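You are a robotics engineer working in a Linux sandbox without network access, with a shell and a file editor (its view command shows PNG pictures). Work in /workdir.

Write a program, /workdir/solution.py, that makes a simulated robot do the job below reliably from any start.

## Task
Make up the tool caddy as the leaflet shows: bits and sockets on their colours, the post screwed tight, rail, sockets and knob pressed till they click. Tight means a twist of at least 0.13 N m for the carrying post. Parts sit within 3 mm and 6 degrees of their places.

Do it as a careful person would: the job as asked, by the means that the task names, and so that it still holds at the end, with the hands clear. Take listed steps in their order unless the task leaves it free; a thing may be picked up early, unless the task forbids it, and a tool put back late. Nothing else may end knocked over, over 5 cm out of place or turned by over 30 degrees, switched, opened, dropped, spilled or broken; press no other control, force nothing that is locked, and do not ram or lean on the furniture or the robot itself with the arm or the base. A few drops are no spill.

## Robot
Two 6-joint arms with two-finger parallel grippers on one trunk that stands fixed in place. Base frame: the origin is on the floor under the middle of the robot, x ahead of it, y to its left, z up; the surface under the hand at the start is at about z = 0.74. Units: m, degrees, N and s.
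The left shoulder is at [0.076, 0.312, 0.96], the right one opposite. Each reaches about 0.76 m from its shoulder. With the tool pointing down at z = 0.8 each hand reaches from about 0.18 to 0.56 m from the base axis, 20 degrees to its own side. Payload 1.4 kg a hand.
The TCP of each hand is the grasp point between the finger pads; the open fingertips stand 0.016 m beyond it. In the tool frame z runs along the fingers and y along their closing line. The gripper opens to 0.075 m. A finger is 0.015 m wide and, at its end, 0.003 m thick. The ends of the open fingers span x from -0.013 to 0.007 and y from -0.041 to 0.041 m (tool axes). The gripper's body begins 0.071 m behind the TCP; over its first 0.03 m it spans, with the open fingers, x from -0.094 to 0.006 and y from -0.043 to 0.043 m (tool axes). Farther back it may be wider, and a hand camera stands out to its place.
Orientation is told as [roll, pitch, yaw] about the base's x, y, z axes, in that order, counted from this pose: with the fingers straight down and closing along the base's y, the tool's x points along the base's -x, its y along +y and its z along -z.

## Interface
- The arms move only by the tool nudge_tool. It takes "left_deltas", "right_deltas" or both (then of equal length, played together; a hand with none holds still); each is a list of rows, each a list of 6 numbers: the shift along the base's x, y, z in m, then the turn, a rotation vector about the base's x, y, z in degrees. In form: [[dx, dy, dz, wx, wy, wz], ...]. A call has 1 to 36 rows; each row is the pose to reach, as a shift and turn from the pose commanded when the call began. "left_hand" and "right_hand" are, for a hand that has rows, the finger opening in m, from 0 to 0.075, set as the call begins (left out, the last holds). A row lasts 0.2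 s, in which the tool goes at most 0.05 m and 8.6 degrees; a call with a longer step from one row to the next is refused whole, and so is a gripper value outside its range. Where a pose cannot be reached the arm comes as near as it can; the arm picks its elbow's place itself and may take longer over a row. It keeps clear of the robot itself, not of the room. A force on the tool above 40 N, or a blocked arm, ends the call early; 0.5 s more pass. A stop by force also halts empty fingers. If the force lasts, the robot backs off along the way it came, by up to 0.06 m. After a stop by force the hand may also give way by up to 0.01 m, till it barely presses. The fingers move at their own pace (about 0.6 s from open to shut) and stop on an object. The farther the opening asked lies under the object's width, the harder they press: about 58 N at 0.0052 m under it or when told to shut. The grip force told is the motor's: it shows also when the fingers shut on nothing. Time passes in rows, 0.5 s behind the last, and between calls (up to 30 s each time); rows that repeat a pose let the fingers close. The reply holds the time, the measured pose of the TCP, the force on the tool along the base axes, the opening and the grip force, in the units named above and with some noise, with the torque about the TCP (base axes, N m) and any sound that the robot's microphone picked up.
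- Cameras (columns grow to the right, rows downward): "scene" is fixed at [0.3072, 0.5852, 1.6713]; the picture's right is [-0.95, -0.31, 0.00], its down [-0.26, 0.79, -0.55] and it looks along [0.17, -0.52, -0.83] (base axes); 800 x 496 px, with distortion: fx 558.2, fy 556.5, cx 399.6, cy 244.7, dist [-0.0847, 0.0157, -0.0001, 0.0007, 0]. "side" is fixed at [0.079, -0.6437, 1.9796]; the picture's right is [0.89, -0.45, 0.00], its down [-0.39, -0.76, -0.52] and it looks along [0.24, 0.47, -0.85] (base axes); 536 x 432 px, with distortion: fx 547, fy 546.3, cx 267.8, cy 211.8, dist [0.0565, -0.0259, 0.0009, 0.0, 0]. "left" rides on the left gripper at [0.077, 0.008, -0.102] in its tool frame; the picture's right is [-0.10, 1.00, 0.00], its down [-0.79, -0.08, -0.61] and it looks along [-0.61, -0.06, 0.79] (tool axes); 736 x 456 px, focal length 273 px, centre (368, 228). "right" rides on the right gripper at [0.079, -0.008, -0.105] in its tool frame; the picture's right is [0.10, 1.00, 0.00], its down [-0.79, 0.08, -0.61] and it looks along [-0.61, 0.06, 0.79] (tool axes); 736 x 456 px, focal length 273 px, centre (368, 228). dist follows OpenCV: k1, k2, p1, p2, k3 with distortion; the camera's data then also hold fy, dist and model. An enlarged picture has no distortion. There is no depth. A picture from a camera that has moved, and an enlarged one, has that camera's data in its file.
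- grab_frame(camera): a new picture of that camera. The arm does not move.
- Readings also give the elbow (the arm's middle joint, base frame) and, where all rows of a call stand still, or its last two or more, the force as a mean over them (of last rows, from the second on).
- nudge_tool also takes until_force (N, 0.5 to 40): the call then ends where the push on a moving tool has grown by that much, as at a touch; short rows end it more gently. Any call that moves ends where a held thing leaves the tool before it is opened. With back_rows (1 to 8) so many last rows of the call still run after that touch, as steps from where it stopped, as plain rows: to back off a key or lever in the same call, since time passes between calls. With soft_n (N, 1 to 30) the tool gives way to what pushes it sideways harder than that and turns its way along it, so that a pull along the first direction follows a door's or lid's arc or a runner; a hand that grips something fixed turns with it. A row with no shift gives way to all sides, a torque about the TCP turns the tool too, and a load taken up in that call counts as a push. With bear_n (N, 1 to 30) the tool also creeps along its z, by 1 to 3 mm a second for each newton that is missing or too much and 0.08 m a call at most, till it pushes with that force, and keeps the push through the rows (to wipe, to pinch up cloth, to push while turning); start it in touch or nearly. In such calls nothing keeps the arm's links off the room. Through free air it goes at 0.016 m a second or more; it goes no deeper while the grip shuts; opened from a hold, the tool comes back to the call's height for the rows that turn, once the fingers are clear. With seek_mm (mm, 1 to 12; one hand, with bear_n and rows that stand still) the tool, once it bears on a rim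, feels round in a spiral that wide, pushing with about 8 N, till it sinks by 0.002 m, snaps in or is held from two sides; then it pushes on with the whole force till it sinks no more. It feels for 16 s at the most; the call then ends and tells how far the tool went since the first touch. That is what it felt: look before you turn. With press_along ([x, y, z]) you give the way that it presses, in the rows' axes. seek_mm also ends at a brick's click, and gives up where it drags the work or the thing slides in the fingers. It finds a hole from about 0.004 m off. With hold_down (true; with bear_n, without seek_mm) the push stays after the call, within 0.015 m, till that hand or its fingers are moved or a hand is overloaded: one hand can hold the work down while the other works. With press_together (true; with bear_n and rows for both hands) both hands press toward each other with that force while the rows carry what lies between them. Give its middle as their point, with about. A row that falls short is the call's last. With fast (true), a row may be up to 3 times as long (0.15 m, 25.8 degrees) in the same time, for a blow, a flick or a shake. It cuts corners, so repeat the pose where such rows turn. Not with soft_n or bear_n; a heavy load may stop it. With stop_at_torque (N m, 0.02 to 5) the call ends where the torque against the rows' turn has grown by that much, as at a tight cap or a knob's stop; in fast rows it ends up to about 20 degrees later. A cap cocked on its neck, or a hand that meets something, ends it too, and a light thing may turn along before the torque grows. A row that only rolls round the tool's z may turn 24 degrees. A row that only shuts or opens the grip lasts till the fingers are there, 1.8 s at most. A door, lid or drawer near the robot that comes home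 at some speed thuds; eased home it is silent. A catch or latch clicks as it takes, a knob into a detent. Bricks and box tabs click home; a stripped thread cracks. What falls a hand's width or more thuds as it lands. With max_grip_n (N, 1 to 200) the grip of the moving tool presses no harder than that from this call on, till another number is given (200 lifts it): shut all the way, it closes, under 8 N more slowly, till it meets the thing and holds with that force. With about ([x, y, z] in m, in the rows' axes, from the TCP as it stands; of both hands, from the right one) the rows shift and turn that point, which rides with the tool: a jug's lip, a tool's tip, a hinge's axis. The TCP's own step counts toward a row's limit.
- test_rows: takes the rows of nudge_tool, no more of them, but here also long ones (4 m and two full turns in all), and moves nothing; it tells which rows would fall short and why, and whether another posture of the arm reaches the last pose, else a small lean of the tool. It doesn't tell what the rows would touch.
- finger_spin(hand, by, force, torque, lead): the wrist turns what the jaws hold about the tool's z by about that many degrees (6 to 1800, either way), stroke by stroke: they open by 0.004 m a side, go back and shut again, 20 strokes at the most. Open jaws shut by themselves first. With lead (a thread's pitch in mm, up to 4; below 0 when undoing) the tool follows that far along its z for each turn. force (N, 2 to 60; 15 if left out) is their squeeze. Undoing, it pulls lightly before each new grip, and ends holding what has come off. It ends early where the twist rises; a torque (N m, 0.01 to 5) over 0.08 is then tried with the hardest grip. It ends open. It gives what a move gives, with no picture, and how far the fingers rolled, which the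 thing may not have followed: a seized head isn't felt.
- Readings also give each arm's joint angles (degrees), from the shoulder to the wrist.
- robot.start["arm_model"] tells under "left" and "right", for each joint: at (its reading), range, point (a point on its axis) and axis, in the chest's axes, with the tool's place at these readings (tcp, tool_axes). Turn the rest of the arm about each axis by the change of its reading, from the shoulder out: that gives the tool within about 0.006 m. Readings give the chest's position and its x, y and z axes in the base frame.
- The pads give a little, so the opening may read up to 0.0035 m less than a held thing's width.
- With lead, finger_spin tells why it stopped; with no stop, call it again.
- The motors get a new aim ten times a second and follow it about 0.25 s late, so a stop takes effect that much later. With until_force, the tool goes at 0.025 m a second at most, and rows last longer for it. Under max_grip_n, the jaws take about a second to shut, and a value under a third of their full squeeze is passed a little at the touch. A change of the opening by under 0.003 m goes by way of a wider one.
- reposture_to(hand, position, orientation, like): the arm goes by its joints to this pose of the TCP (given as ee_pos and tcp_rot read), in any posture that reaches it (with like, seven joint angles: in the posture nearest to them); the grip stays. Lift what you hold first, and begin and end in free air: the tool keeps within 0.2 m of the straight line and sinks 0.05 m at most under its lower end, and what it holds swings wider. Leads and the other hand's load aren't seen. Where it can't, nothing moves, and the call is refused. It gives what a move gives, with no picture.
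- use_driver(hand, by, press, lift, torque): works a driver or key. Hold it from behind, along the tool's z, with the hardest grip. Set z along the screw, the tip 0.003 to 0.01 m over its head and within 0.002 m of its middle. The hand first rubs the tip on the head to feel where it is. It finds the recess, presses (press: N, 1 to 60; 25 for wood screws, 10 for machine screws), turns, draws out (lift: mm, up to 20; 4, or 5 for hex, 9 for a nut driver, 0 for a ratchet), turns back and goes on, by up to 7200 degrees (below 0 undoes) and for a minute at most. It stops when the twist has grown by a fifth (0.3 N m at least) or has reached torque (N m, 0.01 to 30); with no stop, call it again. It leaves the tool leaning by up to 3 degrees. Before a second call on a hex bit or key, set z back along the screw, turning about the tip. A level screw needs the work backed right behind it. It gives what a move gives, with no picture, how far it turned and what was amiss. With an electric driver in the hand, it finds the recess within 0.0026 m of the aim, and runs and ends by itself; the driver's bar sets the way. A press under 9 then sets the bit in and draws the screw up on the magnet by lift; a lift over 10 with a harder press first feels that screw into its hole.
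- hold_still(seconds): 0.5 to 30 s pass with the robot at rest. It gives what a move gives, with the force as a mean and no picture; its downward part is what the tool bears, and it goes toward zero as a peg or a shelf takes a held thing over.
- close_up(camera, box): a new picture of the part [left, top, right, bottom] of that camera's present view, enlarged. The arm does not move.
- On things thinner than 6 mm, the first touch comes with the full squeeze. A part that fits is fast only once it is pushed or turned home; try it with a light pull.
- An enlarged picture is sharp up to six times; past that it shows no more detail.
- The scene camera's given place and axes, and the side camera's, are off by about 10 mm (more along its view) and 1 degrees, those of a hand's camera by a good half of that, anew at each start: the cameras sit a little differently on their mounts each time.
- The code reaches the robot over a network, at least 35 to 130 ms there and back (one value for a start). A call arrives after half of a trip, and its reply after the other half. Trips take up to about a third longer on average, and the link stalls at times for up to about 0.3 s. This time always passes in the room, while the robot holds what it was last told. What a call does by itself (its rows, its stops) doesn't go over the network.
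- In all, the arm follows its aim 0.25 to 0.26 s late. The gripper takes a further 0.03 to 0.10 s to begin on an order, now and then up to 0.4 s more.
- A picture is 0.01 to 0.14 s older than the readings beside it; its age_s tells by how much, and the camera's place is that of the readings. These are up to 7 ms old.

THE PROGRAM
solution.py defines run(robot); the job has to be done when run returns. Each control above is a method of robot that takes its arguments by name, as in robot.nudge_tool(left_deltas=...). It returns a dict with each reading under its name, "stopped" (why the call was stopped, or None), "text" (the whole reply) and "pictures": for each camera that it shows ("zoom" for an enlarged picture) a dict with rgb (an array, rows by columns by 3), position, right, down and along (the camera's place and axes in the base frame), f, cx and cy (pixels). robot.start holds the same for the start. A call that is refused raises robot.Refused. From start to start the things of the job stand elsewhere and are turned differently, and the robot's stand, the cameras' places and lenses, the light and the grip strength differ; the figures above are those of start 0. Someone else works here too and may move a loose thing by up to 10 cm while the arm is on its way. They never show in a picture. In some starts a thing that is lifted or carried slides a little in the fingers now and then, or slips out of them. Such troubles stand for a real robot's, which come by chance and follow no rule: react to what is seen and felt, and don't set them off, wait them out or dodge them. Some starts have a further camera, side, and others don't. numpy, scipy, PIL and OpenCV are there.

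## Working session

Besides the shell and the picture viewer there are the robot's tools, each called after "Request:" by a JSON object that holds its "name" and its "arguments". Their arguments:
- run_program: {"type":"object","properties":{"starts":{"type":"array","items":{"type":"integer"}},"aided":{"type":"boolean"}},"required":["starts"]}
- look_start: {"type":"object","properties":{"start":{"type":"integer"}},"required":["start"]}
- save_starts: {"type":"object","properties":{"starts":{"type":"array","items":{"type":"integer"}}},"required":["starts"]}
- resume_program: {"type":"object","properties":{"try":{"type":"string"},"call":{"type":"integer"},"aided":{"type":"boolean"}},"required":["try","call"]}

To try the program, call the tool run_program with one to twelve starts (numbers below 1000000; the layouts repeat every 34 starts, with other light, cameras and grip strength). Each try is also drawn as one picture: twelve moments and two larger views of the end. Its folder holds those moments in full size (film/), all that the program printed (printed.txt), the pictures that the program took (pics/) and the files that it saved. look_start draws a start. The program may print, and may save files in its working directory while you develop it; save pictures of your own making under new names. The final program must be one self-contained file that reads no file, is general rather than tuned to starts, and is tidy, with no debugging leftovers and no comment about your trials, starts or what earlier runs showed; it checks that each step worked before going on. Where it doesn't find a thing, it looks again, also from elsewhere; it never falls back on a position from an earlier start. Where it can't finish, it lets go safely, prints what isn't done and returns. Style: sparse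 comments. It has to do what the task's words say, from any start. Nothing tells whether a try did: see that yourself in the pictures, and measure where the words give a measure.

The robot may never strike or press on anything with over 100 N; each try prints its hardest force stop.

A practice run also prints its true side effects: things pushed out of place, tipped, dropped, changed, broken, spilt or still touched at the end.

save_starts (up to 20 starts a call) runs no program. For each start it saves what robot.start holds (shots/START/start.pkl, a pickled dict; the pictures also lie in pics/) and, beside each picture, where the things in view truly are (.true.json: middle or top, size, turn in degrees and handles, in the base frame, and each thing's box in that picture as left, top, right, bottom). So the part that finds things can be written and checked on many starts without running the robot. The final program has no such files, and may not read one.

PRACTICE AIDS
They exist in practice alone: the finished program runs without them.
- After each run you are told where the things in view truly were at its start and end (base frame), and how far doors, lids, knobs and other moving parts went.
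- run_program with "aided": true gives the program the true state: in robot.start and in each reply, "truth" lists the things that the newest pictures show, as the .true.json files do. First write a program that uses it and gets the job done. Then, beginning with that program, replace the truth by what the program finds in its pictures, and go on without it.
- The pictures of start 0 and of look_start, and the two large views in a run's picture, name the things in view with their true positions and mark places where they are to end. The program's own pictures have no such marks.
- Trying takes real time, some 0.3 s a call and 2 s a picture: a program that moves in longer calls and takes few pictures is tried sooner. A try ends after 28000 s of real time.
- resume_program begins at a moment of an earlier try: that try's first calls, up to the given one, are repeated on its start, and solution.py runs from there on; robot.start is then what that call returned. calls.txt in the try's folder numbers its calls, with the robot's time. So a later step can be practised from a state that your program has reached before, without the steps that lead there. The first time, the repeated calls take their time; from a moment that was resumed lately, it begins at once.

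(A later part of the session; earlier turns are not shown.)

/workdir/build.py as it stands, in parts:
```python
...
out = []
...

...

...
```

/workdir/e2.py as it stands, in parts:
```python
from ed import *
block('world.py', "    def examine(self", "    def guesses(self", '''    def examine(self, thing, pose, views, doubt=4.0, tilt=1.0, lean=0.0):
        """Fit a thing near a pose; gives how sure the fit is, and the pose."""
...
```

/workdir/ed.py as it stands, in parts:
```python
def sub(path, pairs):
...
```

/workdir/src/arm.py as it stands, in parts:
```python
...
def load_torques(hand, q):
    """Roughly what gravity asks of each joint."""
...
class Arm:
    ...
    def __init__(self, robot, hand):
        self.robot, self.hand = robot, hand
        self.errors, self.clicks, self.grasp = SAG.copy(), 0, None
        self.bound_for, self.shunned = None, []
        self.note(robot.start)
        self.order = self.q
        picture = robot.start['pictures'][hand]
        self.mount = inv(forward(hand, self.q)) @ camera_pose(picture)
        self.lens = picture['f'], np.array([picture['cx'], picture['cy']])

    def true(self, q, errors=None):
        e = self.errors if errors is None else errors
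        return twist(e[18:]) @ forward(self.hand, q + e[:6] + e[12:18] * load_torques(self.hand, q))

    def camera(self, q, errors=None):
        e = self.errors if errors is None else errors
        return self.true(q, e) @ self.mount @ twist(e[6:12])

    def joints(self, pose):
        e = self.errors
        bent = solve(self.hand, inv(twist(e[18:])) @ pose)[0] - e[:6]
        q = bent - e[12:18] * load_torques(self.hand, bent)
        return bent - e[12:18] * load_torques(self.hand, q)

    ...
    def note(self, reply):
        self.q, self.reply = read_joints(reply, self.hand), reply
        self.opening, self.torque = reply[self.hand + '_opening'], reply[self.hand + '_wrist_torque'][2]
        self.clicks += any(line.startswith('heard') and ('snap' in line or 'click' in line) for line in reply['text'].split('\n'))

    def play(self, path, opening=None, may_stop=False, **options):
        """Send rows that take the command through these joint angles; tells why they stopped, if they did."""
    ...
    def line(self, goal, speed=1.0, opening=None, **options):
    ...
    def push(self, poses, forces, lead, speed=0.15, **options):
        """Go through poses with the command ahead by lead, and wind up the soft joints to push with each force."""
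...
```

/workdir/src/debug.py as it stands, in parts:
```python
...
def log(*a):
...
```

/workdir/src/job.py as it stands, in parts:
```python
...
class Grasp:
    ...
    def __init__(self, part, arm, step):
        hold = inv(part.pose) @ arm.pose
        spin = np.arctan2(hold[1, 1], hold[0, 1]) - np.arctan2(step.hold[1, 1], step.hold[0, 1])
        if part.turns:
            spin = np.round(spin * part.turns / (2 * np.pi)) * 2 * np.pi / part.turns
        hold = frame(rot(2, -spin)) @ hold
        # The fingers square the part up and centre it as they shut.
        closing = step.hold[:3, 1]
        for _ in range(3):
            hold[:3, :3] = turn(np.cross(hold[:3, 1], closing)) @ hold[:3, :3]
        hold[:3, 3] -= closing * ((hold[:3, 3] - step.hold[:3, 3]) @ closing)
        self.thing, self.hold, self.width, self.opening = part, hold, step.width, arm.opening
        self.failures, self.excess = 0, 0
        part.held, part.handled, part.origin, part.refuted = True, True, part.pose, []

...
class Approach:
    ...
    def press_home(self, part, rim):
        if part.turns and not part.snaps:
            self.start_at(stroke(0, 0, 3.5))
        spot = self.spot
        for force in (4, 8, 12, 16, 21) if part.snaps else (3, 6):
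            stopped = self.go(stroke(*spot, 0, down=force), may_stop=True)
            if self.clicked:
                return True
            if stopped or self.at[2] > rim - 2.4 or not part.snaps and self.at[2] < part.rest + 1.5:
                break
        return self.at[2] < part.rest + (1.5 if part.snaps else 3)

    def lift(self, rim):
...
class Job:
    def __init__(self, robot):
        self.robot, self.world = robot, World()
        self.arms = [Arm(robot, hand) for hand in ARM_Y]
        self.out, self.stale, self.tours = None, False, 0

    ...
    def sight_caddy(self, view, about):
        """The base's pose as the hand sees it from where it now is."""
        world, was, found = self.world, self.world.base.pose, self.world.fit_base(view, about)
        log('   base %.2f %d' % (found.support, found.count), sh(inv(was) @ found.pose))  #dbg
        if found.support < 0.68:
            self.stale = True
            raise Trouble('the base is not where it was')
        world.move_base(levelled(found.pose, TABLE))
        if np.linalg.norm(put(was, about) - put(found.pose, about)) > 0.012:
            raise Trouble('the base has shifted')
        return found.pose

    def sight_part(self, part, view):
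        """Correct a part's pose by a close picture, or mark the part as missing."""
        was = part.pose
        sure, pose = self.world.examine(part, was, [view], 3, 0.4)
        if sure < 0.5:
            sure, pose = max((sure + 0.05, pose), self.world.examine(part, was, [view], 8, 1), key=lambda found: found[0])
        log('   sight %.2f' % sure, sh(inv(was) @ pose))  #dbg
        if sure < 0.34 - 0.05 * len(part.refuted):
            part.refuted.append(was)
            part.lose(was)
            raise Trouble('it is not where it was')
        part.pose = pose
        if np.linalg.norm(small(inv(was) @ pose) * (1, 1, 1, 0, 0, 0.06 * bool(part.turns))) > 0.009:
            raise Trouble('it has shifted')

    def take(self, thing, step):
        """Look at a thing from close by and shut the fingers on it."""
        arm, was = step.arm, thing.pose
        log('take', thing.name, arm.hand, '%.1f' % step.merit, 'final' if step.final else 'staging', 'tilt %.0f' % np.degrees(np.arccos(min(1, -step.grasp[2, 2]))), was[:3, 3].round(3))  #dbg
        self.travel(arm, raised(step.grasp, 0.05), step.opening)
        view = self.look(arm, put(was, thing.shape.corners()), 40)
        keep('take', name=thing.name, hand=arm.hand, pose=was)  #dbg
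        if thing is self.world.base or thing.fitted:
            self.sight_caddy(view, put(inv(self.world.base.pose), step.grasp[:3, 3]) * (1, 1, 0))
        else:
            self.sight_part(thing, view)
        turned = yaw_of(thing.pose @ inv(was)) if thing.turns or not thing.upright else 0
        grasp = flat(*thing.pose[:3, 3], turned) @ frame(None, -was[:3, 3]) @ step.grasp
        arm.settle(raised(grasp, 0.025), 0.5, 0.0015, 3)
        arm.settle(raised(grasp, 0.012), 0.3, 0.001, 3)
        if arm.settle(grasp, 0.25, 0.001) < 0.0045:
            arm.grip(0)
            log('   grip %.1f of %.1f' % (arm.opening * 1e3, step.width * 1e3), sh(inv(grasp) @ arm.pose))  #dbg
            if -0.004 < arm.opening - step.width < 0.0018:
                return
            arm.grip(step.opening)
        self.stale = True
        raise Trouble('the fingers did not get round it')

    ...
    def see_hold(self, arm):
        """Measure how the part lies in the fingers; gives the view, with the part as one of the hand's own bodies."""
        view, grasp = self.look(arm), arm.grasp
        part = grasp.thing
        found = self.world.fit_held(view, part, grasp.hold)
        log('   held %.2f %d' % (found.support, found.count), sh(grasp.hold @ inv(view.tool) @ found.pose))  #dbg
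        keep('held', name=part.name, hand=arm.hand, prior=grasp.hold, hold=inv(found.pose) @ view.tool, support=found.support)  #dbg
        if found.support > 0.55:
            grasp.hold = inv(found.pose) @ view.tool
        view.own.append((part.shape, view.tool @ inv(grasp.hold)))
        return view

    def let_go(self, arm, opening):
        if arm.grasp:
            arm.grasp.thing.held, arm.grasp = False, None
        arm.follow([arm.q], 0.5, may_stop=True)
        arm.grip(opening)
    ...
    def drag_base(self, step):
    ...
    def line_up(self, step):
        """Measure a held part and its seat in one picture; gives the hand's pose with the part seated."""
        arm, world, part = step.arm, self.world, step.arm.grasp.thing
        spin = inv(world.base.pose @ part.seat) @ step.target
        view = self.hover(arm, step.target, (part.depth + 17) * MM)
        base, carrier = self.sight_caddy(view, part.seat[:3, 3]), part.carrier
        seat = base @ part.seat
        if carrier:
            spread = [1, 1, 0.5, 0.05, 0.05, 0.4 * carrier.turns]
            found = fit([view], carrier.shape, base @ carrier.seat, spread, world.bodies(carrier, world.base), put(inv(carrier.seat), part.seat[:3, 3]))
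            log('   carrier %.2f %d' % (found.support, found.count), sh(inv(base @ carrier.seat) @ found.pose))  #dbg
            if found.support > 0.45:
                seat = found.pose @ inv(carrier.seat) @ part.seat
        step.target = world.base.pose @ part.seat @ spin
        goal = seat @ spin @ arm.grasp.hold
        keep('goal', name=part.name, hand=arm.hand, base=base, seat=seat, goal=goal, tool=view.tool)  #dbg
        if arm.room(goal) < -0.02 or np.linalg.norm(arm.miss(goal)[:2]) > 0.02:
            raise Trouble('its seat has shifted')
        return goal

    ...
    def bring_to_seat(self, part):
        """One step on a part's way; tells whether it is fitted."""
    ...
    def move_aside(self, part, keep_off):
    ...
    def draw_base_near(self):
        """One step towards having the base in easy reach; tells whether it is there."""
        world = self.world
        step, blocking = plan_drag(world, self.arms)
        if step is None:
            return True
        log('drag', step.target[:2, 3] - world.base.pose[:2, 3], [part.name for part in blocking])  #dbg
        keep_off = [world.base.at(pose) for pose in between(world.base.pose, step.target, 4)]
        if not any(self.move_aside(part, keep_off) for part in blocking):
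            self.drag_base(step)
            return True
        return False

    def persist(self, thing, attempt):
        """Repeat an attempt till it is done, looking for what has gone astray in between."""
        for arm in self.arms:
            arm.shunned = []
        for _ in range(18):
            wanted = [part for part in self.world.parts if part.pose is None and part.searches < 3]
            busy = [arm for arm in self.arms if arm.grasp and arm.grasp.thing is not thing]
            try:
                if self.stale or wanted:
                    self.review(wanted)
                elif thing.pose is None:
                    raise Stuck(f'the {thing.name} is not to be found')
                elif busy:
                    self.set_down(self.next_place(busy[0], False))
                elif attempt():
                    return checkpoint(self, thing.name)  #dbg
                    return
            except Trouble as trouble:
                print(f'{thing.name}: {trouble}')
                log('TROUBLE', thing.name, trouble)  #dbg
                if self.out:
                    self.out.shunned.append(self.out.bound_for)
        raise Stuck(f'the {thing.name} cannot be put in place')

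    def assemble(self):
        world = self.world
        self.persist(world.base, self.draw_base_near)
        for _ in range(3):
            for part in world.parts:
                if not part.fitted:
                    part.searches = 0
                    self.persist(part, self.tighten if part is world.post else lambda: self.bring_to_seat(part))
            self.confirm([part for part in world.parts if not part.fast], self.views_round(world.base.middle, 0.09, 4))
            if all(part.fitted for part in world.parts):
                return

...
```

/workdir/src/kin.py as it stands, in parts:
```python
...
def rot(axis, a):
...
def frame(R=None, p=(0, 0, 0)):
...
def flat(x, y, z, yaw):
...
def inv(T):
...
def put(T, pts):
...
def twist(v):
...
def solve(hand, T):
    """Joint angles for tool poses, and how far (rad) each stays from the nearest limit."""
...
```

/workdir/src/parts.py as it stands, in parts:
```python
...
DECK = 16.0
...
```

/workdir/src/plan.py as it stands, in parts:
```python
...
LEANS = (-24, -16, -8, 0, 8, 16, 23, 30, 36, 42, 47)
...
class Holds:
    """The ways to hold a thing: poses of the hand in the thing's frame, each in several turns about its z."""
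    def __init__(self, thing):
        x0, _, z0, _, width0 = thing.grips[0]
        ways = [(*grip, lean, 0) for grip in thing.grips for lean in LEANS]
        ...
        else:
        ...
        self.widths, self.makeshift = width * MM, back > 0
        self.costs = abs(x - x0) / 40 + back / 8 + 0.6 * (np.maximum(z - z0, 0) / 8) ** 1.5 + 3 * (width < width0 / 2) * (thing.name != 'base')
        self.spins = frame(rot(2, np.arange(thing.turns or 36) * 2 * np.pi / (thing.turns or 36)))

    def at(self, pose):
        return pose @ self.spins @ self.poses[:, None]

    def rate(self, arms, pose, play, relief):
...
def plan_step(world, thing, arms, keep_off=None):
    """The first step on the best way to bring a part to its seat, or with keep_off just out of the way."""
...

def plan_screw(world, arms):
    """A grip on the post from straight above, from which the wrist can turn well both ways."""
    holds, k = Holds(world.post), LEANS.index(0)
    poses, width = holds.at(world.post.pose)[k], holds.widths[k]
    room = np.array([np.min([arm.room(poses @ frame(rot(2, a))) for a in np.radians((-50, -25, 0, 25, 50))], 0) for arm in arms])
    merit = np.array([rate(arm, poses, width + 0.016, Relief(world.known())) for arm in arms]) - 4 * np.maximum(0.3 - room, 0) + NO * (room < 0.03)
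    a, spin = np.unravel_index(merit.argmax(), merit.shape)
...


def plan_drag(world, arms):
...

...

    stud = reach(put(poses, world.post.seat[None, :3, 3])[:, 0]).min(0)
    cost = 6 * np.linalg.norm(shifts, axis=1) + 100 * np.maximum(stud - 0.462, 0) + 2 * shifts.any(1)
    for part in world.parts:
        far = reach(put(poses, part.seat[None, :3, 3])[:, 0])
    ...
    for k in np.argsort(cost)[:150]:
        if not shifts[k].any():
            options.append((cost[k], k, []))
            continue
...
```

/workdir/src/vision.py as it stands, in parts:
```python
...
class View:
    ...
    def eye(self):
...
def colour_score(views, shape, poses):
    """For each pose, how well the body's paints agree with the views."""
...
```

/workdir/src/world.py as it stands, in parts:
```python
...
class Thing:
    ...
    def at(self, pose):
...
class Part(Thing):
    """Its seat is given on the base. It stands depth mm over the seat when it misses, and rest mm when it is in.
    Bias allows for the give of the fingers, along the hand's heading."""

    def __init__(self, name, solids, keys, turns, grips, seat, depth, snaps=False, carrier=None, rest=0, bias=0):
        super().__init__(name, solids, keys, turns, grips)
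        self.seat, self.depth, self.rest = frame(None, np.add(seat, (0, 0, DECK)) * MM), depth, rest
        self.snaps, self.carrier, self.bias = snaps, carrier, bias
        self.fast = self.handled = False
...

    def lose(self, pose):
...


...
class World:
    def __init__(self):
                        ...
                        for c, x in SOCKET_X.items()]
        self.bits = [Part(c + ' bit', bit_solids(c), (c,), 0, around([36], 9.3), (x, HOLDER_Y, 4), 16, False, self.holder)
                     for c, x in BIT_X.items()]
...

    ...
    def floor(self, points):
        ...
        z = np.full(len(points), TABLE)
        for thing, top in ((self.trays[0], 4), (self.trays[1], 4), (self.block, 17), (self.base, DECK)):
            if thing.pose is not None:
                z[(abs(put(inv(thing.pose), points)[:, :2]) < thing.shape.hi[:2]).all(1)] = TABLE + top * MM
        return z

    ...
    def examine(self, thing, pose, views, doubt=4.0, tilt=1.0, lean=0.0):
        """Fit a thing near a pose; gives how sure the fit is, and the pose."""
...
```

```bash
cd /workdir && cat > e1.py <<'E'
from ed import *
sub('arm.py', [
("""        self.bound_for, self.shunned = None, []
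""", """        self.bound_for, self.shunned = None, []
        # Where the fingers are seen to meet, along their closing line.
        self.tip, self.tips_seen = np.eye(4), [0.0]
"""),
("""load_torques(self.hand, q))

    def camera""", """load_torques(self.hand, q)) @ self.tip

    def camera"""),
("return self.true(q, e) @ self.mount @", "return self.true(q, e) @ inv(self.tip) @ self.mount @"),
("bent = solve(self.hand, inv(twist(e[18:])) @ pose)[0] - e[:6]", "bent = solve(self.hand, inv(twist(e[18:])) @ pose @ inv(self.tip))[0] - e[:6]"),
("""        self.clicks += any(line.startswith('heard') and ('snap' in line or 'click' in line) for line in reply['text'].split('\\n'))
""", """        heard = ' '.join(line for line in reply['text'].split('\\n') if line.startswith('heard'))
        self.clicks += heard.count('snap') + heard.count('click') - heard.count('pop')
"""),
])
sub('plan.py', [
("""        self.costs = abs(x - x0) / 40 + back / 8 + 0.6 * (np.maximum(z - z0, 0) / 8) ** 1.5 + 3 * (width < width0 / 2) * (thing.name != 'base')
""", """        self.costs = abs(x - x0) / 40 + back / 8 + 0.6 * (np.maximum(z - z0, 0) / 8) ** 1.5
        if thing.name == 'rail':
            self.costs += 1.5 * (width < width0 / 2) + 4 * (abs(x) > 30)
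        if not thing.turns:
            self.costs += np.maximum(-lean, 0) / 16
"""),
("""def plan_screw(world, arms):
    \"\"\"A grip on the post from straight above, from which the wrist can turn well both ways.\"\"\"
    holds, k = Holds(world.post), LEANS.index(0)
    poses, width = holds.at(world.post.pose)[k], holds.widths[k]
    room = np.array([np.min([arm.room(poses @ frame(rot(2, a))) for a in np.radians((-50, -25, 0, 25, 50))], 0) for arm in arms])
""", """def turning_room(world, arms):
    \"\"\"By arm and turn: how far from its limits the arm stays while it screws the post in.\"\"\"
    poses = Holds(world.post).at(world.base.pose @ world.post.seat)[LEANS.index(0)]
    return np.array([np.min([arm.room(poses @ frame(rot(2, a))) for a in np.radians((-50, -25, 0, 25, 50))], 0) for arm in arms])


def plan_screw(world, arms):
    \"\"\"A grip on the post from straight above, from which the wrist can turn well both ways.\"\"\"
    holds, k, room = Holds(world.post), LEANS.index(0), turning_room(world, arms)
    poses, width = holds.at(world.base.pose @ world.post.seat)[k], holds.widths[k]
"""),
("""    cost = 6 * np.linalg.norm(shifts, axis=1) + 100 * np.maximum(stud - 0.462, 0) + 2 * shifts.any(1)
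""", """    moved, fine = shifts.any(1), world.post.fast or turning_room(world, arms).max() > 0.08
    cost = (100 * np.maximum(stud - 0.452, 0) + 8 * (stud > 0.458)) * moved + 2 * moved + 6 * np.linalg.norm(shifts, axis=1)
    cost[~moved] = 0 if fine else 100 * np.maximum(stud[~moved] - 0.452, 0) + 8
"""),
("""        if not shifts[k].any():
            options""", """        if not moved[k]:
            options"""),
("""        if not shifts[k].any():
            return""", """        if not moved[k]:
            return"""),
])
sub('world.py', [
("""        for thing, top in ((self.trays[0], 4), (self.trays[1], 4), (self.block, 17), (self.base, DECK)):
            if thing.pose is not None:
""", """        tops = [(self.trays[0], 4), (self.trays[1], 4), (self.block, 17), (self.base, DECK)]
        for thing, top in tops + [(self.rail, DECK + 10)] * self.rail.fitted + [(self.holder, DECK + 20)] * self.holder.fitted:
            if thing.pose is not None:
"""),
])
sub('job.py', [
("""        self.thing, self.hold, self.width, self.opening = part, hold, step.width, arm.opening
        self.failures, self.excess = 0, 0
""", """        self.thing, self.hold, self.width, self.opening = part, hold, step.width, arm.opening
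        self.middle, self.failures, self.excess = step.hold[:3, 3], 0, 0
"""),
("""            if self.clicked:
                return True
            if stopped or self.at[2] > rim - 2.4 or not part.snaps and self.at[2] < part.rest + 1.5:
                break
        return self.at[2] < part.rest + (1.5 if part.snaps else 3)
""", """            home = self.clicked and self.at[2] < 2.5 if part.snaps else self.at[2] < part.rest + 1.5
            if home or stopped or self.at[2] > rim - 2.4:
                break
        return self.at[2] < part.rest + part.play + 2.5 * self.clicked
"""),
("self.out, self.stale, self.tours = None, False, 0", "self.out, self.stale, self.tours, self.unheard = None, False, 0, 0"),
("""        if found.support < 0.68:
""", """        if found.support < (0.55 if colour_score([view], world.base.shape, found.pose[None])[0] > 0.25 else 0.68):
"""),
("""        if sure < 0.5:
            sure, pose = max((sure + 0.05, pose), self.world.examine(part, was, [view], 8, 1), key=lambda found: found[0])
""", """        for doubts in [(8, 1)] + [(4, 0.4, 5)] * (part in self.world.bits):
            if sure < 0.5:
                rival = self.world.examine(part, was, [view], *doubts)
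                sure, pose = rival if rival[0] > sure + 0.05 else (sure, pose)
"""),
("if sure < 0.34 - 0.05 * len(part.refuted):", "if sure < 0.3 - 0.05 * len(part.refuted):"),
("""        arm, was = step.arm, thing.pose
""", """        arm, was, point = step.arm, thing.pose, step.grasp[:3, 3]
        arm.tip[1, 3] = np.median(arm.tips_seen)
"""),
("put(inv(self.world.base.pose), step.grasp[:3, 3]) * (1, 1, 0))", "put(inv(self.world.base.pose), point) * (1, 1, 0))"),
("grasp = flat(*thing.pose[:3, 3], turned) @ frame(None, -was[:3, 3]) @ step.grasp", "grasp = flat(*put(thing.pose @ inv(was), point), turned) @ frame(None, -point) @ step.grasp"),
("""        if found.support > 0.55:
            grasp.hold = inv(found.pose) @ view.tool
""", """        hold = inv(found.pose) @ view.tool
        swung = hold[2, :3] @ grasp.hold[2, :3] < 0.99
        if found.support > (0.45 if part.turns else 0.75 if swung else 0.55):
            grasp.hold = hold
        if found.support > 0.75:
            arm.tips_seen.append(arm.tip[1, 3] + put(inv(hold), grasp.middle)[1])
            log('   tip %.1f' % (arm.tips_seen[-1] * 1e3))  #dbg
"""),
("            if found.support > 0.45:\n                seat", "            if found.support > 0.6 and found.count > 60 and arm.grasp.failures % 3 != 2:\n                seat"),
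("""        if not any(self.move_aside(part, keep_off) for part in blocking):
            self.drag_base(step)
            return True
        return False
""", """        if not any(self.move_aside(part, keep_off) for part in blocking):
            self.drag_base(step)
        return False

    def press_again(self, part):
        step = plan_step(self.world, part, self.arms)
        if step is None or not step.final:
            return
        arm = step.arm
        try:
            self.take(part, step)
        except Trouble:
            part.lose(part.pose)
            raise
        pose, lead = arm.pose, arm.order - arm.q
        try:
            for force in (5, 10, 14):
                arm.push(pose[None], np.array([(0, 0, -force)]), lead)
        finally:
            self.let_go(arm, step.width + 0.008)

    def secure(self):
        \"\"\"Press the snapped parts again, the latest first, while fewer clicks hold than there are parts.\"\"\"
        snapped = [part for part in self.world.parts if part.snaps and part.fitted]

        def missing():
            return len(snapped) - sum(arm.clicks for arm in self.arms) - self.unheard

        for part in snapped[::-1]:
            if missing() > 0:
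                log('press again', part.name, missing())  #dbg
                self.press_again(part)
        self.unheard += missing()
        return True
"""),
("""else lambda: self.bring_to_seat(part))
""", """else lambda: self.bring_to_seat(part))
                    self.persist(world.base, self.secure)
"""),
])
sub('world.py', [
("""    \"\"\"Its seat is given on the base. It stands depth mm over the seat when it misses, and rest mm when it is in.
    Bias allows""", """    \"\"\"Its seat is given on the base. It stands depth mm over the seat when it misses, and rest mm, give or take play, when it is in.
    Bias allows"""),
("carrier=None, rest=0, bias=0):", "carrier=None, rest=0, play=3, bias=0):"),
("self.snaps, self.carrier, self.bias = snaps, carrier, bias", "self.snaps, self.carrier, self.bias, self.play = snaps, carrier, bias, 1.5 if snaps else play"),
("16, False, self.holder)", "16, False, self.holder, play=7)"),
])
E
python3 e1.py && python3 build.py dev && cat bench.py | head -40; cat t13.py
```

```text
# python3 bench.py [-p] dirs... : run take_stock offline on the survey pictures
from ov import *
import world as wm, debug
from t6 import topdown, TN
def survey_of(dr):
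    ck=min(glob.glob(dr+'/ck_*.pkl'),key=lambda f:int(f.split('_')[-1][:-4])); n=int(ck.split('_')[-1][:-4]); L=loadp(dr); J=offjob(ck)
    V=[getview(J,L,e[0]) for e in L[1:] if e[0]<=n and 'path' in e[3]]
    return J,V,truth(int(dr.split('start')[-1])%34)
def err(t,T):
    n=TN.get(t.name,t.name.replace(' ',' ringed '))
    if n not in T or t.pose is None: return None
    return np.linalg.norm(t.middle[:2]-T[n]['centre'][:2])*1e3
if __name__=='__main__':
    ims=[]; pics='-p' in sys.argv
    for dr in [a for a in sys.argv[1:] if a[0]!='-']:
        J,V,T=survey_of(dr); W=World(); W.base.pose=J.world.base.pose; S={}; t0=time.time()
        wm.log=lambda *a:S.__setitem__(a[1],a[2]) if a[0]=='found' else S.setdefault('m',[]).append(a[0][0]+a[0][-3:]) if a[0][:4]!='bits' else None
        W.take_stock(V); o=''
        for t in (W.holder,W.rail,W.driver,W.level,W.knob,*W.sockets,W.post):
            e=err(t,T); o+=' %s%s%s'%(t.name[:2],S.get(t.name,'')[1:],'!' if t.pose is None else '' if e is None else '(%.0f)'%e)
        eb=[err(b,T) for b in W.bits]
        print(dr[-3:],''.join(S['m']),o,'bits',max(99 if e is None else round(e) for e in eb),'%.0fs'%(time.time()-t0),flush=True)
        if pics: im=topdown(W,V); cv2.putText(im,dr[-3:],(5,20),0,.7,(255,255,255),2); ims.append(im[20:400,40:700])
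    if pics:
        while len(ims)%2: ims.append(ims[0]*0)
        cv2.imwrite('o.png',np.vstack([np.hstack(ims[i:i+2]) for i in range(0,len(ims),2)]))
# planner dry run on a surveyed world
from bench import *
def lean(T): return np.degrees(np.arccos(min(1,-T[2,2])))
def say(st): return '%s%.1f/%d%s'%(st.arm.hand[0],st.merit,lean(st.grasp),'' if st.final else '>')
def first_ck(dr): return min(glob.glob(dr+'/ck_*.pkl'),key=lambda f:int(f.split('_')[-1][:-4]))
def dry(dr):
    J=offjob(first_ck(dr)); W,arms=J.world,J.arms; t0=time.time(); st,bl=plan_drag(W,arms); o='%s(%d)'%(dr[-3:],int(dr.split('start')[-1])%34)
    if st:
        o+=' drag %s %s'%((st.target-W.base.pose)[:2,3].round(2),say(st))
        for b in bl:
            s2=plan_step(W,b,arms,Relief([W.base.at(p) for p in between(W.base.pose,st.target,4)])); o+=' '+b.name[:3]+(say(s2) if s2 else 'NONE')
            if s2: b.pose=s2.target
        W.move_base(st.target)
    o+=' |'
    for t in W.parts:
        if t.pose is None: o+=' '+t.name[:3]+':LOST'; t.pose=W.base.pose@t.seat; t.fitted=True; continue
        r=min(np.hypot(t.middle[0]-.06,t.middle[1]-y) for y in (.3,-.3)); p=''
        for k in range(4):
            st=plan_step(W,t,arms)
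            if st is None: p+='NONE(%.3f)'%r; break
            p+=say(st); t.pose=st.target
            if st.final: break
        if not(st and k==0 and st.merit>-3): o+=' '+t.name[:3]+':'+p
        t.pose=W.base.pose@t.seat; t.fitted=True
        if t is W.post: s2=plan_screw(W,arms); o+=' screw:'+(say(s2) if s2 else 'NONE')
    print(o,'%.0fs'%(time.time()-t0),flush=True)
if __name__=='__main__':
    for dr in sys.argv[1:]: dry(dr)
```

```bash
cd /workdir && sed -i 's/if sure < 0.3 - 0.05/if sure < 0.34 - 0.05/' src/job.py && python3 build.py dev && nproc && ls runs | tr '\n' ' ' | cut -c1-1500; ls -d runs/032* | xargs -P 4 -n 1 python3 t13.py 2>&1 | cut -c1-330
```

```text
2
001_start0 004_start1 005_start34 006_start0 007_start0 008_start0 009_start0 009_start36 010_start1 010_start13 010_start18 010_start2 010_start3 010_start30 011_start0 011_start1 012_start0 013_start0 014_start0 015_start0 016_start0 017_start0 018_start0 019_start0 020_start0 020_start1 021_start0 022_start0 022_start1 022_start2 022_start3 023_start3 024_start3 025_start0 025_start1 026_start0 026_start1 026_start4 026_start6 027_start102 027_start103 027_start104 027_start105 027_start106 027_start107 027_start108 027_start109 028_start102 028_start103 028_start104 028_start105 028_start106 028_start108 029_start102 029_start105 030_start102 031_start102 032_start110 032_start111 032_start112 032_start113 032_start114 032_start115 032_start116 032_start117 032_start118 032_start119 032_start120 032_start121 
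111(9) drag [-0.09  0.08] r-0.5/0> | lev:l-3.2/0 screw:r-0.8/0 kno:r-9.0/53>r-0.7/7 rai:r-5.2/0>r-1.6/7 ora:LOST yel:r-4.8/23 blu:l-3.2/22 pur:r-3.8/36 whi:r-4.7/42 49s
112(10) drag [-0.1   0.02] l-0.7/0> oral-2.9/0> | lev:l-5.2/13>l-0.8/0 screw:l-2.0/0 rai:r-6.2/7>l-2.4/7 red:r-3.6/42 yel:r-3.4/16 gre:r-3.0/0 58s
113(11) drag [-0.07  0.01] r-0.7/0> knor-3.1/0> | lev:l-5.5/40 screw:r-2.5/0 rai:r-5.8/7>r-3.0/15 yel:r-10.4/53>l-2.1/0 gre:r-5.4/47 hol:l-4.9/16>r-0.4/0 63s
110(8) drag [-0.11  0.06] r-0.5/0> orar-2.9/0> holl-2.9/0> | lev:l-12.6/38>r-0.5/0 screw:r-1.1/0 rai:r-5.9/7>r-2.1/7 red:r-3.2/42 gre:r-5.0/47 pur:r-4.1/47 bla:r-3.0/36 66s
114(12) drag [-0.1   0.02] l-0.6/0> | lev:l-8.6/38>l-0.8/0 dri:r-3.6/0>l-0.5/7 screw:l-1.8/0 rai:r-6.6/15>l-3.1/7 red:r-3.6/42 ora:r-3.6/42 yel:l-5.5/46 50s
116(14) drag [-0.08 -0.02] r-0.6/0> redr-2.9/0> | screw:r-2.3/0 kno:r-3.6/41 rai:r-5.6/7>r-3.3/7 ora:NONE(0.729) yel:r-5.0/46 gre:r-3.8/8 bla:l-3.8/29 52s
115(13) drag [-0.22  0.05] r-0.6/7> redr-3.0/8> | lev:l-11.6/37>r-0.5/7 screw:r-0.8/0 rai:r-5.2/15>r-2.8/7 ora:r-4.0/36 yel:r-7.0/35>r-1.2/0 hol:l-5.5/11>r-1.4/0 yel:l-3.0/36 bla:r-10.7/54 70s
117(15) | lev:l-8.9/12>l-0.9/0 screw:r-1.1/0 kno:r-7.7/49>r-0.8/7 rai:r-5.1/7>r-2.4/7 gre:r-5.6/46 hol:l-14.9/48>l-2.2/29 gre:r-4.5/42 blu:r-3.8/36 pur:r-3.8/36 whi:r-5.6/47 bla:r-4.4/42 66s
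118(16) drag [-0.05 -0.03] r-0.5/0> drir-2.9/0> | lev:l-10.6/47>r-1.2/7 screw:r-2.2/0 kno:r-3.1/35 rai:r-5.6/7>r-2.9/15 gre:r-4.1/16 blu:LOST whi:l-3.4/22 bla:r-3.2/36 57s
121(19) drag [-0.05  0.01] r-0.6/0> | screw:r-2.0/0 kno:r-3.2/41 rai:r-5.5/7>r-1.8/7 gre:r-5.4/47 bla:r-3.0/36 38s
119(17) | lev:l-5.5/13>l-0.4/0 dri:r-3.0/29 screw:l-1.9/0 rai:r-4.9/23 red:r-4.5/47 yel:r-7.1/41>l-1.3/0 blu:r-4.4/42 57s
120(18) drag [-0.16 -0.01] r-0.9/15> redl-2.9/0> oral-2.9/0> | lev:l-17.3/56>l-0.4/0 dri:r-4.4/0>r-1.4/15 screw:r-2.0/0 rai:r-5.8/15>r-3.4/7 gre:l-9.4/53>l-1.5/0 hol:l-5.3/11>l-0.8/0 58s
```

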